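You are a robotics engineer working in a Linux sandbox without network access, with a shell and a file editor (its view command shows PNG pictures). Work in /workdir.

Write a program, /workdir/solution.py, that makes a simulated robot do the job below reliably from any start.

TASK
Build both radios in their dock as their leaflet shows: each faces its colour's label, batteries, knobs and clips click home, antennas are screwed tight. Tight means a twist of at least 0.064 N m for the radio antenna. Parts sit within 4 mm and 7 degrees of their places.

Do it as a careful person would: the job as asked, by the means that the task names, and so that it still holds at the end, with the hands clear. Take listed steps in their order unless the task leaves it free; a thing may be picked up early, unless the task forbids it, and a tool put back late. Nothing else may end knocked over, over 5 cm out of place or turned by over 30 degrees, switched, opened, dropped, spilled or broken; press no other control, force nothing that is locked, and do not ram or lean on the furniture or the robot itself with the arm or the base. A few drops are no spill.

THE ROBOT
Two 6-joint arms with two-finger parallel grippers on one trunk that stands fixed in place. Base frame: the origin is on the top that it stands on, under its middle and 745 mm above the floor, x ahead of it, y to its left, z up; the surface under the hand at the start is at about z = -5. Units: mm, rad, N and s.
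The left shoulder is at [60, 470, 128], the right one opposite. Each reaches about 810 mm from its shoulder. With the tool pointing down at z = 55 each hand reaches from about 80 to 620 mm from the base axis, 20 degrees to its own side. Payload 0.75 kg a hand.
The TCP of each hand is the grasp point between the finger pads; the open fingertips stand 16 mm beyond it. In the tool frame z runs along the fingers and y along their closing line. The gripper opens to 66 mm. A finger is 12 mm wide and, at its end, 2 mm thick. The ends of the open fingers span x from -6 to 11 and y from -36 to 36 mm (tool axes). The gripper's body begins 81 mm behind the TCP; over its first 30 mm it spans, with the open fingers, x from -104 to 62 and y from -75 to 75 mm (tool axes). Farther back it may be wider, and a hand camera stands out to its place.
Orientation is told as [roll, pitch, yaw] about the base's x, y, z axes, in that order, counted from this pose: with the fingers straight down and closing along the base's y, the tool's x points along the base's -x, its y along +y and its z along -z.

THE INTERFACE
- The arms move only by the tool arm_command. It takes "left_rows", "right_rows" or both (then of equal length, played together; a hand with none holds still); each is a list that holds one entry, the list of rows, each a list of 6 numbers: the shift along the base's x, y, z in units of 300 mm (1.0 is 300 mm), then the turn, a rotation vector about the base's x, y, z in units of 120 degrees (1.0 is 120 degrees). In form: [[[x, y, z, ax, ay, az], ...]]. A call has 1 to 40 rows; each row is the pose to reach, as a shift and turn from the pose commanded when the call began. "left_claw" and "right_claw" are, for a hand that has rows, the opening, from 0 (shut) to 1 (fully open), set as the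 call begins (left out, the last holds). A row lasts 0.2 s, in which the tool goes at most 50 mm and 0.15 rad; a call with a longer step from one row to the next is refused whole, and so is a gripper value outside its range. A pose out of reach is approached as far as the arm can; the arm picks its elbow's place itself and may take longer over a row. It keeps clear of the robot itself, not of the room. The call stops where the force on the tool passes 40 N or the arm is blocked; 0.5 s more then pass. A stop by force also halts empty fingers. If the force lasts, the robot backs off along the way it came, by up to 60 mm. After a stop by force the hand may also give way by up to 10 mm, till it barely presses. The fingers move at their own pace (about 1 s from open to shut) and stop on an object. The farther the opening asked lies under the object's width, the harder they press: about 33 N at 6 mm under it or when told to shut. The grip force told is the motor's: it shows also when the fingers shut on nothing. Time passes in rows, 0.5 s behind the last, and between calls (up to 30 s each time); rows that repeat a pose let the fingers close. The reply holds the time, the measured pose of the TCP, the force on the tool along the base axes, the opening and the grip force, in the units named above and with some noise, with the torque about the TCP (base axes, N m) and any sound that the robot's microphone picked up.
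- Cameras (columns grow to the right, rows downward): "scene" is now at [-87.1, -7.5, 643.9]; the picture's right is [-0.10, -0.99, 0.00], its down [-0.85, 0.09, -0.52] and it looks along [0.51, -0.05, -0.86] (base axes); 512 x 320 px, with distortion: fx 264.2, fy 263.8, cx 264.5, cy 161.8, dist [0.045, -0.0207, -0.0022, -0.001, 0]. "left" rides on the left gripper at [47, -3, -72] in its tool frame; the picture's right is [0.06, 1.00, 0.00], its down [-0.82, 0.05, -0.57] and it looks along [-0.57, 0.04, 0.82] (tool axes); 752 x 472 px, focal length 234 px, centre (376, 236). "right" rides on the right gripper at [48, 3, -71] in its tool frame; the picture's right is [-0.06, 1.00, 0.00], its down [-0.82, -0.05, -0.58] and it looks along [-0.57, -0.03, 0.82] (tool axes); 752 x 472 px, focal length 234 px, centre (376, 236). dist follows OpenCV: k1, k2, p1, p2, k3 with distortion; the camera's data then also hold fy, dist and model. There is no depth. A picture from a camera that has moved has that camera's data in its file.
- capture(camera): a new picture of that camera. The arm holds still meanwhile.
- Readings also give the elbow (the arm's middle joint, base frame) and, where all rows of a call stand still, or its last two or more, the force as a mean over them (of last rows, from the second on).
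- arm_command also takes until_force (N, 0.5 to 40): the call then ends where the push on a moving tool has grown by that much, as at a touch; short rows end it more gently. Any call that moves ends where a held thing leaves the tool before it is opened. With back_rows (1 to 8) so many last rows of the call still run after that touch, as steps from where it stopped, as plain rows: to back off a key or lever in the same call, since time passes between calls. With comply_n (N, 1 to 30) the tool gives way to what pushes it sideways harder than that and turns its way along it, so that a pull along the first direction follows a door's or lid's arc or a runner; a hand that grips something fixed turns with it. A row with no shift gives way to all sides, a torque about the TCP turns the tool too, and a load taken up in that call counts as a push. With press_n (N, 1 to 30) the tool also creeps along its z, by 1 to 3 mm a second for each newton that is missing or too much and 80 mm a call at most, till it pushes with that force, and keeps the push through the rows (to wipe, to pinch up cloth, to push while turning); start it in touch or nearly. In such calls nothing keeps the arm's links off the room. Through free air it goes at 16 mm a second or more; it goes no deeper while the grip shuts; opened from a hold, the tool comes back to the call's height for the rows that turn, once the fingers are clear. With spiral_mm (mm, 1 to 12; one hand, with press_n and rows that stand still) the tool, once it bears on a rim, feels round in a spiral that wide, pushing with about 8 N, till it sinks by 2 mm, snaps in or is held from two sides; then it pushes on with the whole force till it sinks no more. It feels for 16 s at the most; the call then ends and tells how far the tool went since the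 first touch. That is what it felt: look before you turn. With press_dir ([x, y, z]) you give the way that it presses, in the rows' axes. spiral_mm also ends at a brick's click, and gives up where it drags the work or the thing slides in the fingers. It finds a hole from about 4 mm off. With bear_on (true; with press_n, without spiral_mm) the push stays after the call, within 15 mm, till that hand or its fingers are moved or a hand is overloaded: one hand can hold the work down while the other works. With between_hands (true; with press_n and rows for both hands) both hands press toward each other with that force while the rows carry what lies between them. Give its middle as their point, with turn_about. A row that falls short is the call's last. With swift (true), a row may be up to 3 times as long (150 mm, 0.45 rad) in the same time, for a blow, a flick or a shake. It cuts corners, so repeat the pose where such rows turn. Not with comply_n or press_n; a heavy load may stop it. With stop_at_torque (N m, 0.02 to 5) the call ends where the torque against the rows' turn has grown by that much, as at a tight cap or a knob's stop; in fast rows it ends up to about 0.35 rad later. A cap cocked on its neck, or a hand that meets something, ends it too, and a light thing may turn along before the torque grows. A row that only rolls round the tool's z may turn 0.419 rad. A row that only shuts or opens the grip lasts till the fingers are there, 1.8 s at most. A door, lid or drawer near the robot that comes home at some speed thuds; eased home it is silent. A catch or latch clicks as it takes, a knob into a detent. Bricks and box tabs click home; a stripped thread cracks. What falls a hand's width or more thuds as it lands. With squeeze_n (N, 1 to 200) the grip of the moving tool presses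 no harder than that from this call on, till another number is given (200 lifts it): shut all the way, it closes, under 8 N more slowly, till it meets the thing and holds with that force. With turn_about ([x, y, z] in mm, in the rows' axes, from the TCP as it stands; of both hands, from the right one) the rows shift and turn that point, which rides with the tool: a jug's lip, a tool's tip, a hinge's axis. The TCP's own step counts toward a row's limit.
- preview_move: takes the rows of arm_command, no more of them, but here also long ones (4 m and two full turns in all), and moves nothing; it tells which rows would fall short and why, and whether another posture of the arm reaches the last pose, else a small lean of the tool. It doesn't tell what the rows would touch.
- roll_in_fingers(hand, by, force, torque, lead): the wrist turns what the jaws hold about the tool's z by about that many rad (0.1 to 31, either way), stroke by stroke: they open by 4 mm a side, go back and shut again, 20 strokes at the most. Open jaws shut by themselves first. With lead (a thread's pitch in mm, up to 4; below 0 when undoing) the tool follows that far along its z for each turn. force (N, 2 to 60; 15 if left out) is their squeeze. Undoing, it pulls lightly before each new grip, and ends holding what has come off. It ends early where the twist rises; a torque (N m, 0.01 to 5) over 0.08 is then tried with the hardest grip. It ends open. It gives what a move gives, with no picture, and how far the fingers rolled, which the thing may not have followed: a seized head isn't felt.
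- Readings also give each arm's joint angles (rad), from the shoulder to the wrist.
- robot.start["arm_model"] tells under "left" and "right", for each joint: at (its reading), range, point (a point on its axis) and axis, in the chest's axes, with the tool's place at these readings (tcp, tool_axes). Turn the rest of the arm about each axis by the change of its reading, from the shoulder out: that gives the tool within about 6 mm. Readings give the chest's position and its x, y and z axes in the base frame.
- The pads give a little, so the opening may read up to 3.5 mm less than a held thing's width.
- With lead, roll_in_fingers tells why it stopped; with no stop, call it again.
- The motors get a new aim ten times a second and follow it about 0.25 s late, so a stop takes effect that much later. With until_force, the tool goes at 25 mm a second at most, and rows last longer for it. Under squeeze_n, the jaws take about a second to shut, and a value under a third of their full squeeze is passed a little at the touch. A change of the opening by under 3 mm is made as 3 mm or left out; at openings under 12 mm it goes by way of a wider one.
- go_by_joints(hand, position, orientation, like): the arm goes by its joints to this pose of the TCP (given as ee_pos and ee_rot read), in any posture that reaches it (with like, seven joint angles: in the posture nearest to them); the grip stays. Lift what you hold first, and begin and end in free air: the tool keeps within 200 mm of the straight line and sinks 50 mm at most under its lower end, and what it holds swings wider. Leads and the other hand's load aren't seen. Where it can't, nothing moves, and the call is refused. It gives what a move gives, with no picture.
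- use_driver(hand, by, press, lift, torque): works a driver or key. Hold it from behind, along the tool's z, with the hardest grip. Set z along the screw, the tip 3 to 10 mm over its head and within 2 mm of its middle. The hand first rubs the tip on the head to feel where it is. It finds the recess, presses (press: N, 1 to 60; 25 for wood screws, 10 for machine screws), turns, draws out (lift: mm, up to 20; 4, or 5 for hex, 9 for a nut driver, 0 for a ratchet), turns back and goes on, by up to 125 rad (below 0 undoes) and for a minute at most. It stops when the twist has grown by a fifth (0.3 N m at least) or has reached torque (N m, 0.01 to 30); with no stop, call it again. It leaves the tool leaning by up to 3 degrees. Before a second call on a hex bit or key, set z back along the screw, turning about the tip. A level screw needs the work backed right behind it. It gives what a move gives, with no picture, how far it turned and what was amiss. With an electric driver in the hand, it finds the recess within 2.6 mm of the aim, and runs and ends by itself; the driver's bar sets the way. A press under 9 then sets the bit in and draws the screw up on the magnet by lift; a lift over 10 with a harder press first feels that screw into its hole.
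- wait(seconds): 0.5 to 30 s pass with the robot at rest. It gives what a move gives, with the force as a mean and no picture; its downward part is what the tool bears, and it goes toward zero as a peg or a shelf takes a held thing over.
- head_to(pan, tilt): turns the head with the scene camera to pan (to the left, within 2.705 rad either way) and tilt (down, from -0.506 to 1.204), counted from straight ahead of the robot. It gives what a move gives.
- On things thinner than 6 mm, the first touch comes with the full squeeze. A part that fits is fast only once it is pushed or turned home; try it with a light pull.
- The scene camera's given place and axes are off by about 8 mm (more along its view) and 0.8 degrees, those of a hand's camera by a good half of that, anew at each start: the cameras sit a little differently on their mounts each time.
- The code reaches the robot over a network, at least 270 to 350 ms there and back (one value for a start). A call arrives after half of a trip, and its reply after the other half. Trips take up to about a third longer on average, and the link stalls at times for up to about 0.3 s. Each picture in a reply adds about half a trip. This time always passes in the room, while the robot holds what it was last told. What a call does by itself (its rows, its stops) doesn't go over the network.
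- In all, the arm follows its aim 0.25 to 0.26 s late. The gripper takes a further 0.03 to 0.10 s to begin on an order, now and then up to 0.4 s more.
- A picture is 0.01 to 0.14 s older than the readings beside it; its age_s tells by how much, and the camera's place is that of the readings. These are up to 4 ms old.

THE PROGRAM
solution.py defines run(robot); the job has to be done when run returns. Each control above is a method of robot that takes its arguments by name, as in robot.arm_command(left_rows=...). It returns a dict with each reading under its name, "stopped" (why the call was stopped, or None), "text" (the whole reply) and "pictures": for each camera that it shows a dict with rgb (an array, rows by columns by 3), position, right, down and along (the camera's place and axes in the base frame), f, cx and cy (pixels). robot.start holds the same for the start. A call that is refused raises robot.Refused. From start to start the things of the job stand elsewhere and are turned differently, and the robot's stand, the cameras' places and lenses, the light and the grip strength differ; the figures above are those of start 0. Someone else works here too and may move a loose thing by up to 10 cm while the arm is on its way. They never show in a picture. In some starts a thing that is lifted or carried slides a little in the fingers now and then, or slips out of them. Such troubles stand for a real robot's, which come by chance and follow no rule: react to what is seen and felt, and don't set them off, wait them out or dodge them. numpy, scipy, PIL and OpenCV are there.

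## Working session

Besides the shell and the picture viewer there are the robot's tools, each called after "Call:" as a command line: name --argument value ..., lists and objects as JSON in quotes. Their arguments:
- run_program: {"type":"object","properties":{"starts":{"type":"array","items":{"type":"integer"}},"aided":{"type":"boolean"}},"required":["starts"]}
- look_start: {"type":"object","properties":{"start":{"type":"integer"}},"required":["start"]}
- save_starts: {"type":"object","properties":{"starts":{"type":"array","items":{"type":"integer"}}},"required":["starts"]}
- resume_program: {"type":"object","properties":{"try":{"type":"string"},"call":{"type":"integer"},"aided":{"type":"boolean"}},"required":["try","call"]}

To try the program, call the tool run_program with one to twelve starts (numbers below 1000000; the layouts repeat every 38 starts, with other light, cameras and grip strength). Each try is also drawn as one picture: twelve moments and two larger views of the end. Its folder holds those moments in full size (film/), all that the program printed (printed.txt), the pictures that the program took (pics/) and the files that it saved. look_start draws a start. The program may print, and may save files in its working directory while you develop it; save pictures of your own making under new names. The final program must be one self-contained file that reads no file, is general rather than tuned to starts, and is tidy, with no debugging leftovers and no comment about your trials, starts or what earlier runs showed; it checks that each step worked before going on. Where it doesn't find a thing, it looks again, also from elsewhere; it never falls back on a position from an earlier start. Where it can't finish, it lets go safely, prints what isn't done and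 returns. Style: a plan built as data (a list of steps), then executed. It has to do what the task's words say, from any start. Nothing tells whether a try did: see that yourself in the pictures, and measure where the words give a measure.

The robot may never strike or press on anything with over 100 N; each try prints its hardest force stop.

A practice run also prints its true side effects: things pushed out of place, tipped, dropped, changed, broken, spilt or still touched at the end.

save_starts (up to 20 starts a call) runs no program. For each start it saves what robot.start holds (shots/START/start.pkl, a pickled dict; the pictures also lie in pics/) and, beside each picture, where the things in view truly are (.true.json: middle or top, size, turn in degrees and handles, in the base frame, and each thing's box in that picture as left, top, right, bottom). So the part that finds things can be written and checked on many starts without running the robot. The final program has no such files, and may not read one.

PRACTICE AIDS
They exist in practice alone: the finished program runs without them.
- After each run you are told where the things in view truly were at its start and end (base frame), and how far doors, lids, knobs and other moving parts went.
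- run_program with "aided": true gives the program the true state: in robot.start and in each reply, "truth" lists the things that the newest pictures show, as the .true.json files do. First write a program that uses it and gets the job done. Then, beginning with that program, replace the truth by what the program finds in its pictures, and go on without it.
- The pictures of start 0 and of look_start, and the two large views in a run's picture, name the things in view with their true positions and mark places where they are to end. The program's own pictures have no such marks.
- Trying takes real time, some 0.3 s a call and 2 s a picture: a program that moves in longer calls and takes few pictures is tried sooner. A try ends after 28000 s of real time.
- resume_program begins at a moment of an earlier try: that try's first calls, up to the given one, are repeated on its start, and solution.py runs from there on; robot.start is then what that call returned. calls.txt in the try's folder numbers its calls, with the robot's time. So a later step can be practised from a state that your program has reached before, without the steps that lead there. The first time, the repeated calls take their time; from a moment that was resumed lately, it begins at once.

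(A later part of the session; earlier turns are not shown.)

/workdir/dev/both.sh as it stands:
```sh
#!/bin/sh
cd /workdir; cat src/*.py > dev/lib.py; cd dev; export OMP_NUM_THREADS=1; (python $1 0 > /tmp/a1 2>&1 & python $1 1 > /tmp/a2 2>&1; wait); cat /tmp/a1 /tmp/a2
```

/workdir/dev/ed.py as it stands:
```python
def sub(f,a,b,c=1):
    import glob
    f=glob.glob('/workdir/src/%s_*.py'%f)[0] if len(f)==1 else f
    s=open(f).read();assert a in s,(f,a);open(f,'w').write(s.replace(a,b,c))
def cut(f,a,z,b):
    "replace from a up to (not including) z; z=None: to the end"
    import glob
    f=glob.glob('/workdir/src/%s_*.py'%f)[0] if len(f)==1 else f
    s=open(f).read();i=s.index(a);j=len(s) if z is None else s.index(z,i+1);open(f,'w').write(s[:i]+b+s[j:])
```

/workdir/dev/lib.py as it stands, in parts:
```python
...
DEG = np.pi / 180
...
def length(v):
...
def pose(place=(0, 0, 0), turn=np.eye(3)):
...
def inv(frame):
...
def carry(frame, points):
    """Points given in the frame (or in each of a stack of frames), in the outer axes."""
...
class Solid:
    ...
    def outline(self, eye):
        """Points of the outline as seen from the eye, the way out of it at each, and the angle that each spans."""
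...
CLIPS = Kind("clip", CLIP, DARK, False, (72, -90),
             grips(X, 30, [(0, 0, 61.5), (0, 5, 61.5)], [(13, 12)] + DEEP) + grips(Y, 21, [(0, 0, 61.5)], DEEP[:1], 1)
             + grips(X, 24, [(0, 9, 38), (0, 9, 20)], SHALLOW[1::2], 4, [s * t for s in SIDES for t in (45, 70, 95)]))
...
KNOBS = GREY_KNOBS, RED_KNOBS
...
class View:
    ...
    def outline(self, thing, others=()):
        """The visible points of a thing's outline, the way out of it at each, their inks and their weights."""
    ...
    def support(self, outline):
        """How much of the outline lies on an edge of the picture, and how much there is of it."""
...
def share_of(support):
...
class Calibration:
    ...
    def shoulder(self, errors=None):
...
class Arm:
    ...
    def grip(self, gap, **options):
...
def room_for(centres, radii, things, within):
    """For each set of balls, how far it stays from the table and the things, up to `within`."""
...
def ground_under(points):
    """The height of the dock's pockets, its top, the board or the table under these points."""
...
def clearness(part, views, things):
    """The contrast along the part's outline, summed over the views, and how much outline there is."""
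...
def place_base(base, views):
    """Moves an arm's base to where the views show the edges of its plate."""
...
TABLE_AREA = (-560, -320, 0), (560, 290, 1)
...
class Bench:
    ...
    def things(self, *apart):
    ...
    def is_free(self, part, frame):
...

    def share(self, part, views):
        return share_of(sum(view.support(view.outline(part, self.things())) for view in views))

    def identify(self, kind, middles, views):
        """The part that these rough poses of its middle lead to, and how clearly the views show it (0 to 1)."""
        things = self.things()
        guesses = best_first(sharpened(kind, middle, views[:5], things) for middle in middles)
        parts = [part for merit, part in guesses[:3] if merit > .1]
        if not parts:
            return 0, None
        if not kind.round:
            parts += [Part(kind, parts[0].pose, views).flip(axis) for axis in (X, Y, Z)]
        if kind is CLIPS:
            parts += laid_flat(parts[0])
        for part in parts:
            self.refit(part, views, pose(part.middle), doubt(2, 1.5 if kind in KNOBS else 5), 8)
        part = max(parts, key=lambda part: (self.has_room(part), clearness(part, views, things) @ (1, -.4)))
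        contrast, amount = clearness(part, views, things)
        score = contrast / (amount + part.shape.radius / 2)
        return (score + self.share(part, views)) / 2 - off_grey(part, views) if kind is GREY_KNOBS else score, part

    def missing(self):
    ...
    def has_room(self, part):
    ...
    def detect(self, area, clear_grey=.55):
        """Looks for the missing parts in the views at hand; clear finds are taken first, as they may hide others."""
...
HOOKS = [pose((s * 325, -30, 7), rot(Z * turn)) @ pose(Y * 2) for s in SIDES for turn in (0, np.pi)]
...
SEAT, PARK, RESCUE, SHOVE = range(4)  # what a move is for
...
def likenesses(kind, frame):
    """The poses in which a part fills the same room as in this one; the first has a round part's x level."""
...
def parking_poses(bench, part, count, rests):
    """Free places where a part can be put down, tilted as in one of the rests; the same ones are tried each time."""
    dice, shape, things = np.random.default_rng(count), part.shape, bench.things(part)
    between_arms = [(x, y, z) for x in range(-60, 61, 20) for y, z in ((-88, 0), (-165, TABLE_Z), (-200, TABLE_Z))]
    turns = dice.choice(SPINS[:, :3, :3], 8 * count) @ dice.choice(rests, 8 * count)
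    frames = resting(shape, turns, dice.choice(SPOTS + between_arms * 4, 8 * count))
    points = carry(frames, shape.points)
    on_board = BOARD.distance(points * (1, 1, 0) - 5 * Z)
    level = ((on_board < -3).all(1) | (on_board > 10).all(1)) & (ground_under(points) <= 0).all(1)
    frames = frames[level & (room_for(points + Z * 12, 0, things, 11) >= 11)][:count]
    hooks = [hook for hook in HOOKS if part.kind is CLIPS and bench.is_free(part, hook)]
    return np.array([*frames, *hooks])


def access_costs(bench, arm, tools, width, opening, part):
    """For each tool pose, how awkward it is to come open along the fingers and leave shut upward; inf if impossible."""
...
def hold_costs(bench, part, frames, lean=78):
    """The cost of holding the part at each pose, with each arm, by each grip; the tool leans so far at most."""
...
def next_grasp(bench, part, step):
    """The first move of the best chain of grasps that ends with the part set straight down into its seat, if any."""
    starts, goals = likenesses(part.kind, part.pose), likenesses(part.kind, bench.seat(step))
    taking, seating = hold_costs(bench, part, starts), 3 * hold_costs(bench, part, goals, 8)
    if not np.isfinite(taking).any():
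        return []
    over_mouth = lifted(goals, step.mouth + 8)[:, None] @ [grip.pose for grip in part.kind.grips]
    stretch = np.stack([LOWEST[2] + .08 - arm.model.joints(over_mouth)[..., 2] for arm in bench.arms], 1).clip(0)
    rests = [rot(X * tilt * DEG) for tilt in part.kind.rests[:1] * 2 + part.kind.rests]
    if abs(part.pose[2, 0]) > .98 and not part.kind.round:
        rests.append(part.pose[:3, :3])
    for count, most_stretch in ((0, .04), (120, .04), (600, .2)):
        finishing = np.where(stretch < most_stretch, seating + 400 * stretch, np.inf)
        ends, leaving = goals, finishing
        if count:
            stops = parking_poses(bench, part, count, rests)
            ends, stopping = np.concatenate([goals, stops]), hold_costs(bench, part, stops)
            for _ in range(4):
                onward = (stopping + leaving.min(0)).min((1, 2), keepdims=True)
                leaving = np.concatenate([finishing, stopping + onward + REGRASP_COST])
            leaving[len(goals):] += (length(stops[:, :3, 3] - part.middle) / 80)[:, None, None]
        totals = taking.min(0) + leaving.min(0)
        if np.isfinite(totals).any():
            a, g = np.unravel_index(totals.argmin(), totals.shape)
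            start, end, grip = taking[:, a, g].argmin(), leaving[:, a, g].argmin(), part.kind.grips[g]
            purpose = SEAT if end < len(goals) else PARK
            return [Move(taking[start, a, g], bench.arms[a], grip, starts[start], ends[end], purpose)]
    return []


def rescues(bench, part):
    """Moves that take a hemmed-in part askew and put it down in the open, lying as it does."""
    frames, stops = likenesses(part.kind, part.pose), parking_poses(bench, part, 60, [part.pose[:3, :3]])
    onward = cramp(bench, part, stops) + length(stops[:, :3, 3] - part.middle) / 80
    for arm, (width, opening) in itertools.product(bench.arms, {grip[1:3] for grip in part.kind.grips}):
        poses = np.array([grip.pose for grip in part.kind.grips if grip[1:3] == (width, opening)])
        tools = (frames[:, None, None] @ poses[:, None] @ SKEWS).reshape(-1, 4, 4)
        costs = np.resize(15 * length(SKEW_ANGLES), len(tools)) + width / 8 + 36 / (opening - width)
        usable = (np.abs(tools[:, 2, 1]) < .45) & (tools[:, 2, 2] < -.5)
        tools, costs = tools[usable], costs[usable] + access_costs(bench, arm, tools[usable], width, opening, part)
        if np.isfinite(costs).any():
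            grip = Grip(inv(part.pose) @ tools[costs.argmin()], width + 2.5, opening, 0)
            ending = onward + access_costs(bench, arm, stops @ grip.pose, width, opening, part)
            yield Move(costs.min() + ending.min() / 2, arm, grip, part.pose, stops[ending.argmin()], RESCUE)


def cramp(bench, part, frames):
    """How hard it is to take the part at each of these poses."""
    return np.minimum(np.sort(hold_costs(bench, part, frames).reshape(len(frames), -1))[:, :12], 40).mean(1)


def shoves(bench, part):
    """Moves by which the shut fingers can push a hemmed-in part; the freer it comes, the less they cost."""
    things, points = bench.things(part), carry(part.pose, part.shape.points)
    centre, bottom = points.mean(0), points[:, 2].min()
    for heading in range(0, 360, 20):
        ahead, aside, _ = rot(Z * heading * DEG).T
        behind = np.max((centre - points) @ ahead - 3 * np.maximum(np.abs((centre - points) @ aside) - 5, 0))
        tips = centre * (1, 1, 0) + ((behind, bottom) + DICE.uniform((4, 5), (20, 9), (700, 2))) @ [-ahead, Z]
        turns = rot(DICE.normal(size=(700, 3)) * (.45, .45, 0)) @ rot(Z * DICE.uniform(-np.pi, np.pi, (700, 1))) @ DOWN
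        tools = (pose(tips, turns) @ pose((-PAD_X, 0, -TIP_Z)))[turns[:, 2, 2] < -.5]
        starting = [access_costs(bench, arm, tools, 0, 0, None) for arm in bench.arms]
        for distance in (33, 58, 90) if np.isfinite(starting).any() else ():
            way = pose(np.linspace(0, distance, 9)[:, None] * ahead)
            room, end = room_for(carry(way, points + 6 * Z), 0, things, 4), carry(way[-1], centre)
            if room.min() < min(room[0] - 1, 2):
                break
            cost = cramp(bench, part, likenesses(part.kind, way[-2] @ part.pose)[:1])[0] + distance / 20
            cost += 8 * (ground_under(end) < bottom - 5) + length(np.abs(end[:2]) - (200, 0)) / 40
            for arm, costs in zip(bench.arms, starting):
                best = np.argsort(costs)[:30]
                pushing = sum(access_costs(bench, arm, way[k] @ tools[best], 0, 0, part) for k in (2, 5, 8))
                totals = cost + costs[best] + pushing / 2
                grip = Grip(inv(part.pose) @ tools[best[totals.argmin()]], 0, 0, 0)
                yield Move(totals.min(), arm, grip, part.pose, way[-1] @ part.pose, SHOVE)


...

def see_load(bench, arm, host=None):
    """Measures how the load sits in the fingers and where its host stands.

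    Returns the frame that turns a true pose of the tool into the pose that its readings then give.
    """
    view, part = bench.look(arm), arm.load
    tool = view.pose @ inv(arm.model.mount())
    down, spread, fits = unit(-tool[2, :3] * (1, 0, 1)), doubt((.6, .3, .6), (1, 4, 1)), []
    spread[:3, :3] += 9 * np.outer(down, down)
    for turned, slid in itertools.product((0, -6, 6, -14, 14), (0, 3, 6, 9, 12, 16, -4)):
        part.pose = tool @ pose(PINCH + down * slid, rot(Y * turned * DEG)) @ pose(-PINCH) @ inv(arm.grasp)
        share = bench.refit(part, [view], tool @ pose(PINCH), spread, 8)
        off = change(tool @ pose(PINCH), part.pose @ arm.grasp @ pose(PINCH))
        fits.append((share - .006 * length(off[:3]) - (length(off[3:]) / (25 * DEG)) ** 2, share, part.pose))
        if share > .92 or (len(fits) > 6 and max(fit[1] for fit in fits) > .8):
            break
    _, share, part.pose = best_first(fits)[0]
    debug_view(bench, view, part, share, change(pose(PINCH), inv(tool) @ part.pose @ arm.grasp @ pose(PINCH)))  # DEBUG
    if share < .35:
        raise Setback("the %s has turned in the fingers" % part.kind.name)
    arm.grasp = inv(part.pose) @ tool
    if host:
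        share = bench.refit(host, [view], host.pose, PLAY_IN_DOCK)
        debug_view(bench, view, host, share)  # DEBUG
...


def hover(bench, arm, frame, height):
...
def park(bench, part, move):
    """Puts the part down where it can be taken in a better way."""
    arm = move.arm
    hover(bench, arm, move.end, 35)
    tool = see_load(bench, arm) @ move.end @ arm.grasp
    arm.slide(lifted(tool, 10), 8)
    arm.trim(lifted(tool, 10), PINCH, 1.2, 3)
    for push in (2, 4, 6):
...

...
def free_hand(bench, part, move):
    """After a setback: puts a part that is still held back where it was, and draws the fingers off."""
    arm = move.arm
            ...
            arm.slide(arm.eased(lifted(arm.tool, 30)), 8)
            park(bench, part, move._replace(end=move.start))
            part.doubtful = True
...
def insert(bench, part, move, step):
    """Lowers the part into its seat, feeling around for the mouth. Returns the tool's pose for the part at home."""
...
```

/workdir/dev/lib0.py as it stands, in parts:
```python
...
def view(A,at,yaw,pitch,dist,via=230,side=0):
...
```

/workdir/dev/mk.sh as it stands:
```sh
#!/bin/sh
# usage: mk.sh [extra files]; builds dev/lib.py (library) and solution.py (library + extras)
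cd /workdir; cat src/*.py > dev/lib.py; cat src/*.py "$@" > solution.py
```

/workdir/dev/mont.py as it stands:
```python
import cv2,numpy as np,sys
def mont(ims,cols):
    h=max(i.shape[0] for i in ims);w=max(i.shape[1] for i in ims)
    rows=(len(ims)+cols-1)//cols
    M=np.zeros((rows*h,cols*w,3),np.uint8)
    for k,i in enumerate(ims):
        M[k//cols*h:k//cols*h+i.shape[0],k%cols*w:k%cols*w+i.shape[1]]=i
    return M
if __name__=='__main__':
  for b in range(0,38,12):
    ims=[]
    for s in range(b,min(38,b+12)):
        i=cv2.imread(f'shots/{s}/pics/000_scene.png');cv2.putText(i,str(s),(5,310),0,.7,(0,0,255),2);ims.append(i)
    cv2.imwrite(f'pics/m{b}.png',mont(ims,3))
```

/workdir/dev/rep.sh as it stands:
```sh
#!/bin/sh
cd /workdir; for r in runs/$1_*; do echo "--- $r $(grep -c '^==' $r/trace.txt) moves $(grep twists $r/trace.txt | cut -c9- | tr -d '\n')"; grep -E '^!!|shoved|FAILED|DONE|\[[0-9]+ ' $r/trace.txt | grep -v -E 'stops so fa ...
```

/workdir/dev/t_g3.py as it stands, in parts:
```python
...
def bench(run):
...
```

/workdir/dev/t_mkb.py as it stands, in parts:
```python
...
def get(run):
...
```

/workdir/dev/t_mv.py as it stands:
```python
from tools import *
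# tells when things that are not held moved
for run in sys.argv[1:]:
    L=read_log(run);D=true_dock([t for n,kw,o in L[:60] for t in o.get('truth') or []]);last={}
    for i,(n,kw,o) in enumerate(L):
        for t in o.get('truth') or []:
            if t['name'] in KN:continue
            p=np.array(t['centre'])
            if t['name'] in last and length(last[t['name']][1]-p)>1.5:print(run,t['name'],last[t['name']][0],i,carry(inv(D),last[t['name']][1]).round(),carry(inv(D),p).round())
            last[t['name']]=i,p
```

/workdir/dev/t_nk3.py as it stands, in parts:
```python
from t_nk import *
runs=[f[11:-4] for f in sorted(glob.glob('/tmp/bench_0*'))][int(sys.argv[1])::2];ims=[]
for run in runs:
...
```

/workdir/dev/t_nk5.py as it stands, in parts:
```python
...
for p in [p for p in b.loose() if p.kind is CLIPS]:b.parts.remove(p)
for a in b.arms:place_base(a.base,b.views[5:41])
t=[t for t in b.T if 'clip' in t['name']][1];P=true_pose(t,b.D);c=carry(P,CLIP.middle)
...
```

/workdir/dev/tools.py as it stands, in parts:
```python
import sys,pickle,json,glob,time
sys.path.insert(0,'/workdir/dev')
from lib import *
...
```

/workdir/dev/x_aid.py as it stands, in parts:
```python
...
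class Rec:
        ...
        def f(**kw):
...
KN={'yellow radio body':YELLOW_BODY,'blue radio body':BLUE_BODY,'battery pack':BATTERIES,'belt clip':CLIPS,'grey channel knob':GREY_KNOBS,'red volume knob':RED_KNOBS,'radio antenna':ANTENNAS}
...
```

```bash
cd /workdir && python - <<'E'
import sys;sys.path.insert(0,'dev')
from ed import *
sub('h','''    frames = frames[level & (room_for(points + Z * 12, 0, things, 11) >= 11)][:count]
    hooks = [hook for hook in HOOKS if part.kind is CLIPS and bench.is_free(part, hook)]
    return np.array([*frames, *hooks])
''','''    return frames[level & (room_for(points + Z * 12, 0, things, 11) >= 11)][:count]
''')
sub('h','''            stops = parking_poses(bench, part, count, rests)
''','''            stops = np.array([*parking_poses(bench, part, count, rests), *hooks])
''')
sub('h','''    for count, most_stretch in''','''    hooks = [hook for hook in HOOKS if part.kind is CLIPS and bench.is_free(part, hook)]
    for count, most_stretch in''')
cut('h','def rescues(','    for arm, (width, opening) in itertools.product(bench.arms, {','''def cramp(bench, part, frames):
    """How hard it is to take the part at each of these poses."""
    return np.minimum(np.sort(hold_costs(bench, part, frames).reshape(len(frames), -1))[:, :12], 40).mean(1)


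def remoteness(spots):
    """A cost for lying far from the open middle of either half of the board."""
    return length(np.abs(spots[..., :2]) - (200, 0)) / 40


def open_places(bench, part, frame):
    """Poses in which the part lies as in this one, but in the open, and what each costs."""
    stops = parking_poses(bench, part, 60, [frame[:3, :3]])
    spots = carry(stops, [part.shape.middle])[:, 0]
    return stops, cramp(bench, part, stops) + length(spots - part.middle) / 80 + remoteness(spots)


def way_out(bench, part, move):
    """Where a part is put down after its move has failed: where it was, unless that is hemmed in or off the board."""
    if move.purpose != RESCUE and ground_under(carry(move.start, part.shape.points)).min() >= 0:
        return move.start
    stops, costs = open_places(bench, part, move.start)
    costs += access_costs(bench, move.arm, stops @ move.grip.pose, move.grip.width, move.grip.opening, part)
    return stops[costs.argmin()] if np.isfinite(costs).any() else move.start


def rescues(bench, part):
    """Moves that take a hemmed-in part askew and put it down in the open, lying as it does."""
    frames, (stops, onward) = likenesses(part.kind, part.pose), open_places(bench, part, part.pose)
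''')
sub('h','''RESCUE)


def cramp(bench, part, frames):
    """How hard it is to take the part at each of these poses."""
    return np.minimum(np.sort(hold_costs(bench, part, frames).reshape(len(frames), -1))[:, :12], 40).mean(1)
''','''RESCUE)
''')
sub('h','+ length(np.abs(end[:2]) - (200, 0)) / 40','+ remoteness(end)')
sub('i','move._replace(end=move.start)','move._replace(end=way_out(bench, part, move))')
sub('i','puts a part that is still held back where it was, and','puts down a part that is still held, and')
sub('i','''def see_load(bench, arm, host=None):''','''def see_load(bench, arm, host=None, least_share=.35):''')
sub('i','    if share < .35:','    if share < least_share:')
sub('i','''    arm = move.arm
    hover(bench, arm, move.end, 35)
    tool = see_load(bench, arm) @ move.end @ arm.grasp
''','''    arm, hung = move.arm, any(np.allclose(move.end, hook) for hook in HOOKS)
    hover(bench, arm, move.end, 35)
    tool = see_load(bench, arm, least_share=.75 if hung else .35) @ move.end @ arm.grasp
''')
sub('g','''        part = max(parts, key=lambda part: (self.has_room(part), clearness(part, views, things) @ (1, -.4)))
''','''        part = max(parts, key=lambda part: (
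            self.has_room(part), (clearness(part, views, things) + self.support(part, views)) @ (1, -.5)))
''')
sub('g','''    def share(self, part, views):
        return share_of(sum(view.support(view.outline(part, self.things())) for view in views))
''','''    def support(self, part, views):
        return sum(view.support(view.outline(part, self.things())) for view in views)

    def share(self, part, views):
        return share_of(self.support(part, views))
''')
E
cat > dev/t_reg.py <<'E'
"detection regression on all cached benches"
from t_mkb import *
runs=[f[11:-4] for f in sorted(glob.glob('/tmp/bench_0*'))][int(sys.argv[1])::2]
for run in runs:
    b=get(run);o=[];nd=0
    for a in b.arms:
        if hasattr(lib,'place_base'):a.base.pose=a.model.shoulder();place_base(a.base,[v for v in b.views if v.arm is a])
    b.detect(TABLE_AREA)
    for p in b.parts:
        t=min((t for t in b.truth if KN.get(t['name']) is p.kind),key=lambda t:length(p.middle-carry(inv(b.D),t['centre'])))
        e=length(p.middle-carry(inv(b.D),t['centre']));dt=abs(np.arccos(p.pose[2,2]*.99999)/DEG-t['tilt']);nd+=p.doubtful and p.kind not in KNOBS
        if e>4 or dt>8:o.append('%s e%.0f t%d/%d %.2f%s'%(p.kind.name,e,dt,t['tilt'],p.score[0],'?'*int(p.doubtful)))
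    print(run[1:].replace('_start',':'),*['MISS '+k.name for k in b.missing()],*o,'d%d'%nd*(nd>0),end=' | ',flush=True)
E
timeout 575 sh dev/both.sh t_reg.py || cat /tmp/a1 /tmp/a2
```

```text
Traceback (most recent call last):
  File "/workdir/dev/t_reg.py", line 13, in <module>
    print(run[1:].replace('_start',':'),*['MISS '+k.name for k in b.missing()],*o,'d%d'%nd*(nd>0),end=' | ',flush=True)
                                                                                  ~~~~~~~~^^~~~~~
TypeError: can't multiply sequence by non-int of type 'numpy.bool'
Traceback (most recent call last):
  File "/workdir/dev/t_reg.py", line 13, in <module>
    print(run[1:].replace('_start',':'),*['MISS '+k.name for k in b.missing()],*o,'d%d'%nd*(nd>0),end=' | ',flush=True)
                                                                                  ~~~~~~~~^^~~~~~
TypeError: can't multiply sequence by non-int of type 'numpy.bool'
```

```bash
cd /workdir && sed -i 's/%nd\*(nd>0)/%nd*int(nd>0)/' dev/t_reg.py; timeout 575 sh dev/both.sh t_reg.py || cat /tmp/a1 /tmp/a2
```

```text
29:0  | 29:2 d1 | 29:4  | 29:7  | 30:13 d1 | 30:16 d2 | 30:26 d2 | 30:34  | 32:10 d1 | 29:1 clip e8 t2/73 0.52? d4 | 29:3  | 29:6 d3 | 29:8  | 30:15 d3 | 30:20 d1 | 30:29  | 
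```

```bash
pgrep -af t_reg; cd /workdir; sed -i 's/\[int(sys.argv\[1\])::2\]$/[int(sys.argv[1])::2][int(os.environ.get("FROM",0)):]/' dev/t_reg.py; pgrep -f "python t_reg" >/dev/null; FROM=7 sh dev/both.sh t_reg.py
```

```text
Still running in the background as job /tmp/bash_jobs.1000/6d5ea64a99be (pid 19361).
```

```bash
cat /tmp/bash_jobs.1000/6d5ea64a99be/stdout
```

```text
30:34  | 32:10 d1 | 32:12 d1 | 32:17 d1 | 32:19  | 33:13 d1 | 33:17  | 33:21 d1 | 33:26 d2 | 33:36  | 36:25 d1 | 37:62 MISS grey knob d1 | 39:48 MISS red knob d2 | 30:36  | 32:11 d1 | 32:14  | 32:18 MISS antenna  | 32:9 d2 | 33:16 d2 | 33:18 d3 | 33:22 d1 | 33:29  | 35:30  | 37:39 red knob e2 t8/0 0.65 clip e4 t7/72 0.53? d4 | 38:46 d1 | 
```

```bash
cd /workdir && sh dev/mk.sh dev/x_short.py dev/x_aid.py dev/x1.py && cat dev/x_short.py && mkdir -p /tmp/old && cp dev/{t_reg,t_mkb,tools,mont,tab}.py /tmp/old/ && cat dev/src_042/*.py > /tmp/old/lib.py && cd /tmp/old && sed -i "s#/workdir/dev'#/tmp/old'#" tools.py && sed -i "s/^runs=.*/runs='029_start1 037_start62 039_start48 032_start18 037_start39'.split()/" t_reg.py && (OMP_NUM_THREADS=1 nohup python t_reg.py > /tmp/old/out 2>&1 &) ; sleep 1
```

```text
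PATIENCE = 3
```

Call:
run_program --starts '[2316,2319,66,67,68,69,70,71]' --aided true

```text
start 2316: the program ran to its end; ended at 1417 s after 631 calls; force stops 0; side effects: none; picture: runs/044_start2316/film.png
truly, at the start (base frame, mm): yellow radio body middle [213.0, 212.0, 66.0], turned -37.0 degrees; blue radio body middle [109.0, -173.0, 66.0], turned -125.0 degrees; battery pack middle [252.0, 292.0, 15.0], turned -147.0 degrees; grey channel knob middle [174.0, 123.0, 14.0], turned 26.0 degrees; red volume knob middle [352.0, 72.0, 16.0], turned 132.0 degrees; belt clip middle [289.0, 194.0, 11.0], turned -8.0 degrees; radio antenna middle [373.0, 337.0, 50.0], turned -101.0 degrees; battery pack middle [273.0, -210.0, 15.0], turned -119.0 degrees; grey channel knob middle [95.0, -321.0, 14.0], turned 12.0 degrees; red volume knob middle [346.0, -58.0, 16.0], turned -102.0 degrees; belt clip middle [148.0, -357.0, 11.0], turned -106.0 degrees; radio antenna middle [247.0, -341.0, 50.0], turned -101.0 degrees; twin radio dock middle [241.0, 11.0, 28.0], turned -101.0 degrees; white parts board middle [251.0, 9.0, 33.0], turned -101.0 degrees; radio leaflet middle [484.0, -300.0, 130.0], turned -101.0 degrees; sauce pump leaflet middle [590.0, 174.0, 130.0], turned -101.0 degrees
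truly, at the end (base frame, mm): yellow radio body middle [250.0, 59.0, 86.0], turned -102.0 degrees; blue radio body middle [231.0, -39.0, 86.0], turned -101.0 degrees; battery pack middle [260.0, 57.0, 92.0], turned -102.0 degrees; grey channel knob middle [241.0, 60.0, 148.0], turned 173.0 degrees; red volume knob middle [237.0, 42.0, 146.0], turned 54.0 degrees; belt clip middle [263.0, 57.0, 111.0], turned -102.0 degrees; radio antenna middle [245.0, 80.0, 180.0], turned -72.0 degrees; battery pack middle [241.0, -41.0, 92.0], turned -101.0 degrees; grey channel knob middle [222.0, -38.0, 148.0], turned 95.0 degrees; red volume knob middle [218.0, -57.0, 146.0], turned 18.0 degrees; belt clip middle [244.0, -42.0, 111.0], turned -102.0 degrees; radio antenna middle [225.0, -19.0, 180.0], turned 139.0 degrees; radio leaflet middle [484.0, -300.0, 130.0], turned -101.0 degrees
Setback: the battery is not where it was.
Setback: the clip has turned in the fingers.
An antenna is tight at 0.136 N m.
An antenna is tight at 0.143 N m.

start 2319: the program ran to its end; ended at 1519 s after 647 calls; force stops 0; side effects: none; picture: runs/044_start2319/film.png
truly, at the start (base frame, mm): yellow radio body middle [455.0, 127.0, 12.0], turned 10.0 degrees; blue radio body middle [289.0, -199.0, 61.0], turned 93.0 degrees; battery pack middle [178.0, 62.0, 10.0], turned 43.0 degrees; grey channel knob middle [414.0, 394.0, 9.0], turned 7.0 degrees; red volume knob middle [361.0, -55.0, 10.0], turned -117.0 degrees; belt clip middle [262.0, 424.0, 1.0], turned 74.0 degrees; radio antenna middle [365.0, 371.0, 44.0], turned -92.0 degrees; battery pack middle [169.0, -231.0, 10.0], turned 60.0 degrees; grey channel knob middle [440.0, -191.0, -1.0],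 turned -179.0 degrees; red volume knob middle [384.0, -284.0, 10.0], turned 28.0 degrees; belt clip middle [168.0, -361.0, -1.0], turned 88.0 degrees; radio antenna middle [336.0, -318.0, 44.0], turned -92.0 degrees; twin radio dock middle [281.0, 30.0, 23.0], turned -92.0 degrees; white parts board middle [291.0, 29.0, 28.0], turned -92.0 degrees; sauce pump leaflet middle [608.0, 241.0, 124.0], turned -92.0 degrees; radio leaflet middle [548.0, -243.0, 124.0], turned -85.0 degrees
truly, at the end (base frame, mm): yellow radio body middle [283.0, 80.0, 81.0], turned -94.0 degrees; blue radio body middle [277.0, -21.0, 81.0], turned -92.0 degrees; battery pack middle [293.0, 79.0, 87.0], turned -94.0 degrees; grey channel knob middle [273.0, 79.0, 143.0], turned -81.0 degrees; red volume knob middle [272.0, 61.0, 140.0], turned 149.0 degrees; belt clip middle [296.0, 79.0, 105.0], turned -95.0 degrees; radio antenna middle [275.0, 99.0, 174.0], turned -125.0 degrees; battery pack middle [287.0, -21.0, 87.0], turned -93.0 degrees; grey channel knob middle [268.0, -21.0, 143.0], turned -172.0 degrees; red volume knob middle [267.0, -40.0, 140.0], turned -158.0 degrees; belt clip middle [290.0, -21.0, 105.0], turned -93.0 degrees; radio antenna middle [269.0, -1.0, 174.0], turned -165.0 degrees; radio leaflet middle [549.0, -243.0, 124.0], turned -86.0 degrees
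Setback: the part is not in the fingers.
An antenna is tight at 0.126 N m.
An antenna is tight at 0.136 N m.

start 66: the program ran to its end; ended at 1374 s after 606 calls; force stops 0; side effects: none; picture: runs/044_start66/film.png
truly, at the start (base frame, mm): yellow radio body middle [229.0, 166.0, 62.0], turned -100.0 degrees; blue radio body middle [372.0, -55.0, 62.0], turned 163.0 degrees; battery pack middle [329.0, 77.0, 11.0], turned -165.0 degrees; grey channel knob middle [356.0, 144.0, 0.0], turned 17.0 degrees; red volume knob middle [338.0, 24.0, 11.0], turned -156.0 degrees; belt clip middle [185.0, 281.0, 6.0], turned -112.0 degrees; radio antenna middle [233.0, 351.0, 45.0], turned -77.0 degrees; battery pack middle [154.0, -112.0, 11.0], turned -42.0 degrees; grey channel knob middle [207.0, -312.0, 10.0], turned -72.0 degrees; red volume knob middle [351.0, -332.0, 11.0], turned 130.0 degrees; belt clip middle [245.0, -283.0, 6.0], turned 119.0 degrees; radio antenna middle [384.0, -323.0, 45.0], turned -77.0 degrees; twin radio dock middle [240.0, -1.0, 24.0], turned -77.0 degrees; white parts board middle [250.0, 1.0, 29.0], turned -77.0 degrees; radio leaflet middle [582.0, -174.0, 126.0], turned -80.0 degrees; sauce pump leaflet middle [497.0, 287.0, 126.0], turned -77.0 degrees
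truly, at the end (base frame, mm): yellow radio body middle [229.0, 48.0, 82.0], turned -79.0 degrees; blue radio body middle [250.0, -50.0, 82.0], turned -79.0 degrees; battery pack middle [239.0, 49.0, 88.0], turned -79.0 degrees; grey channel knob middle [220.0, 45.0, 144.0], turned 98.0 degrees; red volume knob middle [224.0, 27.0, 142.0], turned 93.0 degrees; belt clip middle [242.0, 50.0, 106.0], turned -79.0 degrees; radio antenna middle [216.0, 65.0, 176.0], turned 40.0 degrees; battery pack middle [261.0, -48.0, 88.0], turned -79.0 degrees; grey channel knob middle [242.0, -53.0, 144.0], turned -10.0 degrees; red volume knob middle [245.0, -71.0, 142.0], turned 37.0 degrees; belt clip middle [263.0, -48.0, 106.0], turned -79.0 degrees; radio antenna middle [238.0, -33.0, 176.0], turned 150.0 degrees; sauce pump leaflet middle [497.0, 287.0, 126.0], turned -77.0 degrees
Setback: the grey knob is not where it was.
Setback: the grey knob is not where it was.
An antenna is tight at 0.124 N m.
An antenna is tight at 0.164 N m.

start 67: the program ran to its end; ended at 1512 s after 632 calls; force stops 0; side effects: none; picture: runs/044_start67/film.png
truly, at the start (base frame, mm): yellow radio body middle [280.0, 262.0, 59.0], turned 50.0 degrees; blue radio body middle [206.0, -150.0, 59.0], turned 167.0 degrees; battery pack middle [366.0, 222.0, 8.0], turned -24.0 degrees; grey channel knob middle [156.0, 137.0, 7.0], turned -152.0 degrees; red volume knob middle [117.0, 141.0, -1.0], turned -144.0 degrees; belt clip middle [165.0, 202.0, 4.0], turned -118.0 degrees; radio antenna middle [348.0, 332.0, 43.0], turned -101.0 degrees; battery pack middle [108.0, -47.0, 8.0], turned -5.0 degrees; grey channel knob middle [174.0, -286.0, 7.0], turned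 -36.0 degrees; red volume knob middle [255.0, -177.0, 9.0], turned -108.0 degrees; belt clip middle [147.0, -341.0, 4.0], turned 84.0 degrees; radio antenna middle [214.0, -344.0, 43.0], turned -101.0 degrees; twin radio dock middle [212.0, 8.0, 21.0], turned -101.0 degrees; white parts board middle [222.0, 6.0, 26.0], turned -101.0 degrees; sauce pump leaflet middle [564.0, 167.0, 123.0], turned -101.0 degrees; radio leaflet middle [423.0, -312.0, 123.0], turned -103.0 degrees
truly, at the end (base frame, mm): yellow radio body middle [222.0, 57.0, 79.0], turned -103.0 degrees; blue radio body middle [202.0, -41.0, 79.0], turned -103.0 degrees; battery pack middle [232.0, 55.0, 85.0], turned -102.0 degrees; grey channel knob middle [213.0, 58.0, 141.0], turned -54.0 degrees; red volume knob middle [209.0, 40.0, 139.0], turned -55.0 degrees; belt clip middle [235.0, 54.0, 104.0], turned -103.0 degrees; radio antenna middle [217.0, 77.0, 173.0], turned 93.0 degrees; battery pack middle [212.0, -44.0, 85.0], turned -103.0 degrees; grey channel knob middle [193.0, -40.0, 141.0], turned 46.0 degrees; red volume knob middle [189.0, -58.0, 139.0], turned 43.0 degrees; belt clip middle [215.0, -44.0, 104.0], turned -104.0 degrees; radio antenna middle [198.0, -21.0, 173.0], turned 2.0 degrees; radio leaflet middle [423.0, -312.0, 123.0], turned -103.0 degrees
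Setback: the clip is not where it was.
An antenna is tight at 0.169 N m.
An antenna is tight at 0.174 N m.

start 68: the program ran to its end; ended at 1493 s after 680 calls; force stops 0; side effects: none; picture: runs/044_start68/film.png
truly, at the start (base frame, mm): yellow radio body middle [488.0, -9.0, 13.0], turned 36.0 degrees; blue radio body middle [195.0, -108.0, 60.0], turned -2.0 degrees; battery pack middle [418.0, 254.0, 8.0], turned -127.0 degrees; grey channel knob middle [410.0, -6.0, 8.0], turned 67.0 degrees; red volume knob middle [399.0, 172.0, 9.0], turned 151.0 degrees; belt clip middle [412.0, 356.0, 0.0], turned -47.0 degrees; radio antenna middle [347.0, 337.0, 43.0], turned -86.0 degrees; battery pack middle [231.0, -380.0, 9.0], turned -65.0 degrees; grey channel knob middle [354.0, -321.0, 8.0], turned -16.0 degrees; red volume knob middle [204.0, 49.0, 9.0], turned -55.0 degrees; belt clip middle [247.0, -178.0, 4.0], turned 82.0 degrees; radio antenna middle [390.0, -352.0, 43.0], turned -86.0 degrees; twin radio dock middle [299.0, -12.0, 22.0], turned -86.0 degrees; sauce pump leaflet middle [598.0, 232.0, 123.0], turned -86.0 degrees; white parts board middle [309.0, -11.0, 27.0], turned -86.0 degrees; radio leaflet middle [573.0, -235.0, 123.0], turned -82.0 degrees
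truly, at the end (base frame, mm): yellow radio body middle [296.0, 38.0, 80.0], turned -88.0 degrees; blue radio body middle [302.0, -62.0, 80.0], turned -89.0 degrees; battery pack middle [306.0, 39.0, 86.0], turned -88.0 degrees; grey channel knob middle [287.0, 37.0, 142.0], turned -96.0 degrees; red volume knob middle [287.0, 19.0, 139.0], turned -18.0 degrees; belt clip middle [309.0, 39.0, 104.0], turned -89.0 degrees; radio antenna middle [286.0, 57.0, 173.0], turned 110.0 degrees; battery pack middle [312.0, -61.0, 86.0], turned -89.0 degrees; grey channel knob middle [293.0, -63.0, 142.0], turned 33.0 degrees; red volume knob middle [293.0, -81.0, 139.0], turned 63.0 degrees; belt clip middle [315.0, -61.0, 104.0], turned -89.0 degrees; radio antenna middle [292.0, -43.0, 173.0], turned 168.0 degrees; radio leaflet middle [572.0, -235.0, 123.0], turned -82.0 degrees
Setback: the yellow body has turned in the fingers.
An antenna is tight at 0.135 N m.
An antenna is tight at 0.148 N m.

start 69: the program ran to its end; ended at 1227 s after 557 calls; force stops 0; side effects: none; picture: runs/044_start69/film.png
truly, at the start (base frame, mm): yellow radio body middle [195.0, 107.0, 67.0], turned -28.0 degrees; blue radio body middle [422.0, -144.0, 67.0], turned -64.0 degrees; battery pack middle [257.0, 334.0, 13.0], turned -87.0 degrees; grey channel knob middle [395.0, -50.0, 15.0], turned 88.0 degrees; red volume knob middle [376.0, 181.0, 16.0], turned 165.0 degrees; belt clip middle [285.0, 201.0, 11.0], turned 17.0 degrees; radio antenna middle [336.0, 294.0, 50.0], turned -85.0 degrees; battery pack middle [420.0, -285.0, 16.0], turned -156.0 degrees; grey channel knob middle [332.0, -245.0, 15.0], turned 140.0 degrees; red volume knob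 middle [212.0, -230.0, 16.0], turned 23.0 degrees; belt clip middle [285.0, -285.0, 11.0], turned -92.0 degrees; radio antenna middle [394.0, -393.0, 50.0], turned -85.0 degrees; twin radio dock middle [296.0, -56.0, 29.0], turned -85.0 degrees; white parts board middle [305.0, -55.0, 34.0], turned -85.0 degrees; radio leaflet middle [587.0, -277.0, 131.0], turned -84.0 degrees; sauce pump leaflet middle [589.0, 195.0, 131.0], turned -85.0 degrees
truly, at the end (base frame, mm): yellow radio body middle [291.0, -6.0, 87.0], turned -87.0 degrees; blue radio body middle [299.0, -106.0, 87.0], turned -85.0 degrees; battery pack middle [301.0, -5.0, 93.0], turned -88.0 degrees; grey channel knob middle [282.0, -7.0, 149.0], turned 36.0 degrees; red volume knob middle [283.0, -26.0, 147.0], turned -49.0 degrees; belt clip middle [304.0, -5.0, 111.0], turned -87.0 degrees; radio antenna middle [281.0, 13.0, 181.0], turned 79.0 degrees; battery pack middle [310.0, -105.0, 93.0], turned -86.0 degrees; grey channel knob middle [290.0, -108.0, 149.0], turned 155.0 degrees; red volume knob middle [291.0, -126.0, 147.0], turned -149.0 degrees; belt clip middle [312.0, -105.0, 111.0], turned -86.0 degrees; radio antenna middle [288.0, -88.0, 181.0], turned -146.0 degrees; radio leaflet middle [587.0, -277.0, 131.0], turned -84.0 degrees
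An antenna is tight at 0.159 N m.
An antenna is tight at 0.164 N m.

start 70: the program ran to its end; ended at 1374 s after 624 calls; force stops 0; side effects: none; picture: runs/044_start70/film.png
truly, at the start (base frame, mm): yellow radio body middle [377.0, -6.0, 68.0], turned -171.0 degrees; blue radio body middle [303.0, -240.0, 68.0], turned -62.0 degrees; battery pack middle [328.0, 170.0, 17.0], turned -1.0 degrees; grey channel knob middle [373.0, -67.0, 16.0], turned -93.0 degrees; red volume knob middle [81.0, 298.0, 17.0], turned 96.0 degrees; belt clip middle [364.0, 81.0, 8.0], turned -60.0 degrees; radio antenna middle [245.0, 331.0, 51.0], turned -76.0 degrees; battery pack middle [414.0, -384.0, 15.0], turned -102.0 degrees; grey channel knob middle [369.0, -326.0, 16.0], turned -23.0 degrees; red volume knob middle [232.0, -212.0, 17.0], turned 96.0 degrees; belt clip middle [426.0, -159.0, 13.0], turned 173.0 degrees; radio antenna middle [409.0, -339.0, 51.0], turned -76.0 degrees; twin radio dock middle [259.0, -20.0, 30.0], turned -76.0 degrees; white parts board middle [268.0, -18.0, 35.0], turned -76.0 degrees; sauce pump leaflet middle [510.0, 273.0, 131.0], turned -76.0 degrees; radio leaflet middle [609.0, -240.0, 131.0], turned -81.0 degrees
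truly, at the end (base frame, mm): yellow radio body middle [247.0, 28.0, 88.0], turned -78.0 degrees; blue radio body middle [271.0, -69.0, 88.0], turned -78.0 degrees; battery pack middle [257.0, 30.0, 94.0], turned -78.0 degrees; grey channel knob middle [238.0, 26.0, 150.0], turned -14.0 degrees; red volume knob middle [242.0, 7.0, 147.0], turned 20.0 degrees; belt clip middle [260.0, 31.0, 112.0], turned -78.0 degrees; radio antenna middle [234.0, 45.0, 181.0], turned -19.0 degrees; battery pack middle [280.0, -67.0, 94.0], turned -78.0 degrees; grey channel knob middle [262.0, -72.0, 150.0], turned -120.0 degrees; red volume knob middle [266.0, -90.0, 147.0], turned -146.0 degrees; belt clip middle [283.0, -66.0, 112.0], turned -78.0 degrees; radio antenna middle [258.0, -52.0, 181.0], turned 68.0 degrees; sauce pump leaflet middle [510.0, 273.0, 131.0], turned -76.0 degrees
An antenna is tight at 0.122 N m.
An antenna is tight at 0.107 N m.

start 71: the program ran to its end; ended at 1255 s after 566 calls; force stops 0; side effects: none; picture: runs/044_start71/film.png
truly, at the start (base frame, mm): yellow radio body middle [327.0, 96.0, 60.0], turned -45.0 degrees; blue radio body middle [113.0, 17.0, 60.0], turned -20.0 degrees; battery pack middle [91.0, 297.0, 9.0], turned -19.0 degrees; grey channel knob middle [220.0, 183.0, 9.0], turned 33.0 degrees; red volume knob middle [289.0, 377.0, 10.0], turned 168.0 degrees; belt clip middle [299.0, 241.0, 4.0], turned 122.0 degrees; radio antenna middle [238.0, 344.0, 44.0], turned -81.0 degrees; battery pack middle [259.0, -175.0, 9.0], turned -173.0 degrees; grey channel knob middle [310.0, -339.0, 9.0], turned -4.0 degrees; red volume knob middle [209.0, -351.0, 10.0], turned -157.0 degrees; belt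 clip middle [199.0, -294.0, 5.0], turned 102.0 degrees; radio antenna middle [342.0, -338.0, 44.0], turned -81.0 degrees; sauce pump leaflet middle [497.0, 263.0, 124.0], turned -81.0 degrees; twin radio dock middle [221.0, -7.0, 22.0], turned -81.0 degrees; white parts board middle [231.0, -6.0, 27.0], turned -81.0 degrees; radio leaflet middle [555.0, -203.0, 124.0], turned -84.0 degrees
truly, at the end (base frame, mm): yellow radio body middle [213.0, 42.0, 80.0], turned -83.0 degrees; blue radio body middle [227.0, -57.0, 80.0], turned -81.0 degrees; battery pack middle [223.0, 43.0, 86.0], turned -83.0 degrees; grey channel knob middle [204.0, 40.0, 143.0], turned -97.0 degrees; red volume knob middle [207.0, 21.0, 140.0], turned 22.0 degrees; belt clip middle [226.0, 43.0, 105.0], turned -82.0 degrees; radio antenna middle [202.0, 59.0, 174.0], turned 38.0 degrees; battery pack middle [238.0, -56.0, 87.0], turned -81.0 degrees; grey channel knob middle [219.0, -60.0, 143.0], turned -18.0 degrees; red volume knob middle [221.0, -78.0, 140.0], turned -65.0 degrees; belt clip middle [240.0, -55.0, 105.0], turned -82.0 degrees; radio antenna middle [216.0, -40.0, 174.0], turned 103.0 degrees; sauce pump leaflet middle [497.0, 263.0, 124.0], turned -81.0 degrees; radio leaflet middle [555.0, -203.0, 124.0], turned -84.0 degrees
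An antenna is tight at 0.173 N m.
An antenna is tight at 0.201 N m.
```

```bash
cd /workdir && cat /tmp/old/out; echo; sh dev/rep.sh 044 | cut -c1-130; grep -B7 -A9 "^! the yellow" runs/044_start68/trace.txt | cut -c1-190; echo; grep -B6 -A12 "^! the clip has" runs/044_start2316/trace.txt | cut -c1-190; echo; grep -B3 -A3 "^! the grey" runs/044_start66/trace.txt | cut -c1-170
```

```text
29:1 MISS clip d3 | 37:62 d1 | 39:48 MISS red knob d2 | 32:18 antenna e126 t89/0 0.50? d1 | 37:39 clip e5 t1/73 0.60? grey knob e3 t9/90 0.71? d4 | 
--- runs/044_start2316 24 moves  (11.7 13.6 13.7) (14.2 14.3 14.5)
!! the battery is not where it was
!! the clip has turned in the fingers
DONE
--- runs/044_start2319 24 moves  (14.7 12.6 8.7) (13.6 14.7 12.6)
!! the part is not in the fingers
DONE
--- runs/044_start66 23 moves  (4.3 4.1 1.8) (12.4 21.1 7.6) (14.4 16.4 19.7)
!! the grey knob is not where it was
!! the grey knob is not where it was
DONE
--- runs/044_start67 24 moves  (18.4 16.9 15.8) (22.2 17.4 13.9)
  shoved (58 0 0) (60 2.9 1.3) (-0.4 7.4 0.5) 0.0
  shoved (-33 0 0) (-32.5 -1.4 -0.9) (0.3 -6.5 -0.2) 0.0
!! the clip is not where it was
DONE
--- runs/044_start68 24 moves  (8 15.1 13.5) (12 17.4 14.8)
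!! the yellow body has turned in the fingers
DONE
--- runs/044_start69 19 moves  (14.6 18 15.9) (16.4 20.1 14.2)
DONE
--- runs/044_start70 21 moves  (12.3 9.1 12.2) (10.7 15.6 4.5)
DONE
--- runs/044_start71 21 moves  (17.3 16.4 21.2) (12.2 22.5 20.1)
DONE
trim 5 (1.7 0.5 -5.3) (-0.6 0.4 -0.1)
  parked (-2 -0.6 0.2 0 0.3 -0.3) (-8.4 7.7 13.4)
== yellow body -1 left 2.93 (-150.2 -10.1 -1.1) (0 0 1) lean [15, 75] (56, 66.0, 1.5) 
  #73 yellow body 1.00 true (-235.8 -9.3 20.3) err (0 -0.7 -0.2) tilt 90/90
  confirm 0.87 167.47 
  gripped 55.4 (0 0 -1.4 0 -0.2 0)
  #80 yellow body 0.32 moved (11.5 0 3.9 -0.1 -2.9 0) true (-142.5 4.5 33.6) err (-5.6 -11.9 -11.1) tilt 1/3
! the yellow body has turned in the fingers
  #83 yellow body 0.98 moved (-2.5 0.1 12.3 0.1 -0.2 -0.2) true (-233.7 -8.8 42.1) err (0.2 -0.8 0.6) tilt 90/90
  parked (-0.2 -0.8 0.3 0 -0.2 0.2) (0.1 -1 6)
!! the yellow body has turned in the fingers
== yellow body -1 left 3.04 (-150.2 -10.1 -1.1) (0 0 1) lean [15, 75] (56, 66.0, 1.5) 
  #98 yellow body 0.99 true (-234.9 -10.6 20.1) err (0.6 -0.1 -0.3) tilt 90/90
  confirm 0.87 163.02 
  gripped 55.4 (-0.8 0 -1.9 0 -0.4 0)
  #106 yellow body 0.97 moved (0.3 -0.1 -0.7 0.5 0.4 0.1) true (-151.7 -9.5 34.5) err (0.8 -1.6 0.2) tilt 1/0
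  parked (-1.5 0.4 1.4 -0.1 0.3 0.8) (-0.9 2.8 14.7)

saved state9.pkl at call 443
== clip 1 right 21.18 (236.5 -19.7 -7.3) (-0.3 -0.9 0.3) lean [12, 12] (26.5, 30, 0) SKEW
  #446 clip 0.95 true (381.8 7.8 -6.8) err (-0.1 0.3 0.9) tilt 72/72
  confirm 0.82 68.29 
  gripped 23.2 (-0.2 0 0 -0.1 0.2 0)
  #453 clip 0.14 moved (-0.3 0 0.9 -0.1 -2.9 0) true (234.6 -11.3 35.5) err (2.7 -4.5 -0.3) tilt 72/75
! the clip has turned in the fingers
  #456 clip 0.12 moved (-0.3 0 -0.2 0 -2.4 0.2) true (208.5 -12.3 35.4) err (3.3 -4.9 0.8) tilt 72/74
!! the clip has turned in the fingers
  found clip (195.4 -43.2 4.2) 0.87/0.99 tilt 72 err 0.9
== clip 1 right 3.04 (325 -28 7) (0 0 1) lean [34, 38] (30, 42, 0.5) 
  #472 clip 0.97 true (218 -19.3 -6.8) err (-0.6 -0.2 0.5) tilt 72/72
  confirm 0.91 63.78 
  gripped 28.9 (-0.1 0 -0.5 0.2 -0.1 0)
  #481 clip 0.99 moved (-0.3 0 -0.1 0 0 0) true (324.1 -16 42.5) err (0 -1.2 2.4) tilt 1/1
  parked (0.8 0.5 1.3 0 0.5 0.8) (0 -1.4 27.7)
== clip 1 right 4.72 last (0 0 1) lean [0, 0] (30, 42, 3.0) 
  #490 clip 1.00 true (326.2 -27.1 6.5) err (-0.6 -0.1 0.6) tilt 0/0
  confirm 0.97 49.58 

== grey knob -1 left 6.31 (-150 70 0.1) (0 0 1) lean [38, 52] (14.8, 26.8, 1.5) 
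  #199 grey knob 0.38 true (-114.4 94.8 7.5) err (-3.2 -10.3 -0.2) tilt 90/90
  confirm 0.13 43.37 0.0
! the grey knob is not where it was
!! the grey knob is not where it was
  found grey knob (-125.3 98.2 7.4) 0.83/0.97 tilt 92 hole 0.00 err 0.7
  found grey knob (-125.3 98.4 6.9) 0.81/0.96 tilt 89 hole 0.24 err 1.1
== grey knob -1 left 5.93 (-150 70 0.1) (0 0 1) lean [39, 52] (14.8, 26.8, 3.0) 
  #219 grey knob 0.00 true (-148.6 47.3 7.8) err (33.9 48.6 -0.6) tilt 90/91
  confirm -0.01 44.22 -0.06
! the grey knob is not where it was
!! the grey knob is not where it was
  found grey knob (-159.3 50.1 6.8) 0.86/1.00 tilt 88 hole 0.00 err 0.8
  found grey knob (-158.8 50.4 8.2) 0.86/0.97 tilt 90 hole 0.21 err 1.0
```

```bash
cd /workdir && cat runs/042_start2321/printed.txt runs/042_start2323/printed.txt runs/041_start1170/printed.txt; grep -n -E "^== battery|^== grey|#[0-9]+ battery" runs/044_start69/trace.txt | cut -c1-150 | head -16; cat dev/vs.py
```

```text
Setback: the right arm was stopped in row 16 (right hand): the held thing left the tool; the commanded pose is now the measured one.
Setback: the right arm was stopped in row 5 (right hand): the held thing left the tool; the commanded pose is now the measured one.
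An antenna is tight at 0.116 N m.
An antenna is tight at 0.150 N m.
Both radios are built.
Setback: the right arm was stopped in row 14 (right hand): the held thing left the tool; the commanded pose is now the measured one.
An antenna is tight at 0.128 N m.
An antenna is tight at 0.117 N m.
Both radios are built.
Both radios are built.
39:== battery -1 left 4.8 (-141.2 -30.5 7.4) (-0.9 -0.5 0) lean [16, 0] (48, 60, 1.5) 
40:  #98 battery 0.98 true (-389.8 33.6 5.1) err (-1.3 -0.1 0.7) tilt 91/89
43:  #105 battery 1.00 moved (0.6 -0.2 0 -0.2 0.5 0.5) true (-141.3 -30.3 48.5) err (0.2 -0.2 0.5) tilt 91/90
45:== battery -1 left 4.08 (-59.9 -165.1 -10.6) (0 0 1) lean [15, 75] (48, 60, 1.5) 
46:  #114 battery 0.93 true (-142.4 -31.2 8.9) err (0.8 -0.5 -0.7) tilt 90/91
49:  #121 battery 0.96 moved (0.4 -0.3 -1.1 0.2 0 -0.8) true (-65.4 -161.3 23.5) err (-0.7 0.7 0) tilt 1/0
51:== battery -1 right 1.95 last (0 0 1) lean [0, 1] (48, 60, 0.5) 
52:  #129 battery 1.00 true (-59.7 -167.8 -9.5) err (-0.5 -0.6 -1) tilt 0/0
55:  #139 battery 1.00 moved (1.5 -0.1 4 0.1 0.8 0) true (-56.5 21.9 128.9) err (-0.5 -0.3 -0.3) tilt 8/8
57:  #141 battery 1.00 moved (0.1 0 -0.1 0 0.1 -0.1) true (-51 14.6 112.5) err (-0.3 -0.6 0.1) tilt 1/1
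67:== battery 1 right 4.75 (225 110.1 -0.6) (0 0 1) lean [38, 52] (48, 60, 1.5) 
68:  #152 battery 0.86 true (276 118 8.4) err (-0.3 0 -0.4) tilt 90/90
71:  #160 battery 0.96 moved (0 0 -0.4 -0.1 -0.2 0.3) true (220.2 103.4 38.5) err (0 -0.3 0.3) tilt 1/1
73:== battery 1 right 1.76 last (0 0 1) lean [0, 1] (48, 60, 0.5) 
74:  #168 battery 1.00 true (225.8 110.3 0.5) err (-0.1 -1 -1) tilt 0/0
77:  #175 battery 1.00 moved (0.8 0 -0.9 0.2 -0.1 -0.3) true (52.8 18.8 131.5) err (-0.7 -1 -0.6) tilt 1/1
import sys,cv2
sys.path.insert(0,'/workdir/dev')
from mont import mont
import os
r=sys.argv[1];n=sys.argv[2:];x0,y0,x1,y1=eval(os.environ.get('BOX','300,180,720,520'));c=min(len(n),3 if len(n)!=4 else 2);s=min(1,1300/(x1-x0)/c)
ims=[]
for k in n:
    im=cv2.resize(cv2.imread('/workdir/runs/%s/v%04d.jpg'%(r,int(k)))[y0:y1,x0:x1],None,fx=s,fy=s,interpolation=cv2.INTER_AREA);cv2.putText(im,k,(3,14),0,.5,(0,0,255),1);ims.append(im)
cv2.imwrite('/workdir/pics/a.png',mont(ims,c))
```

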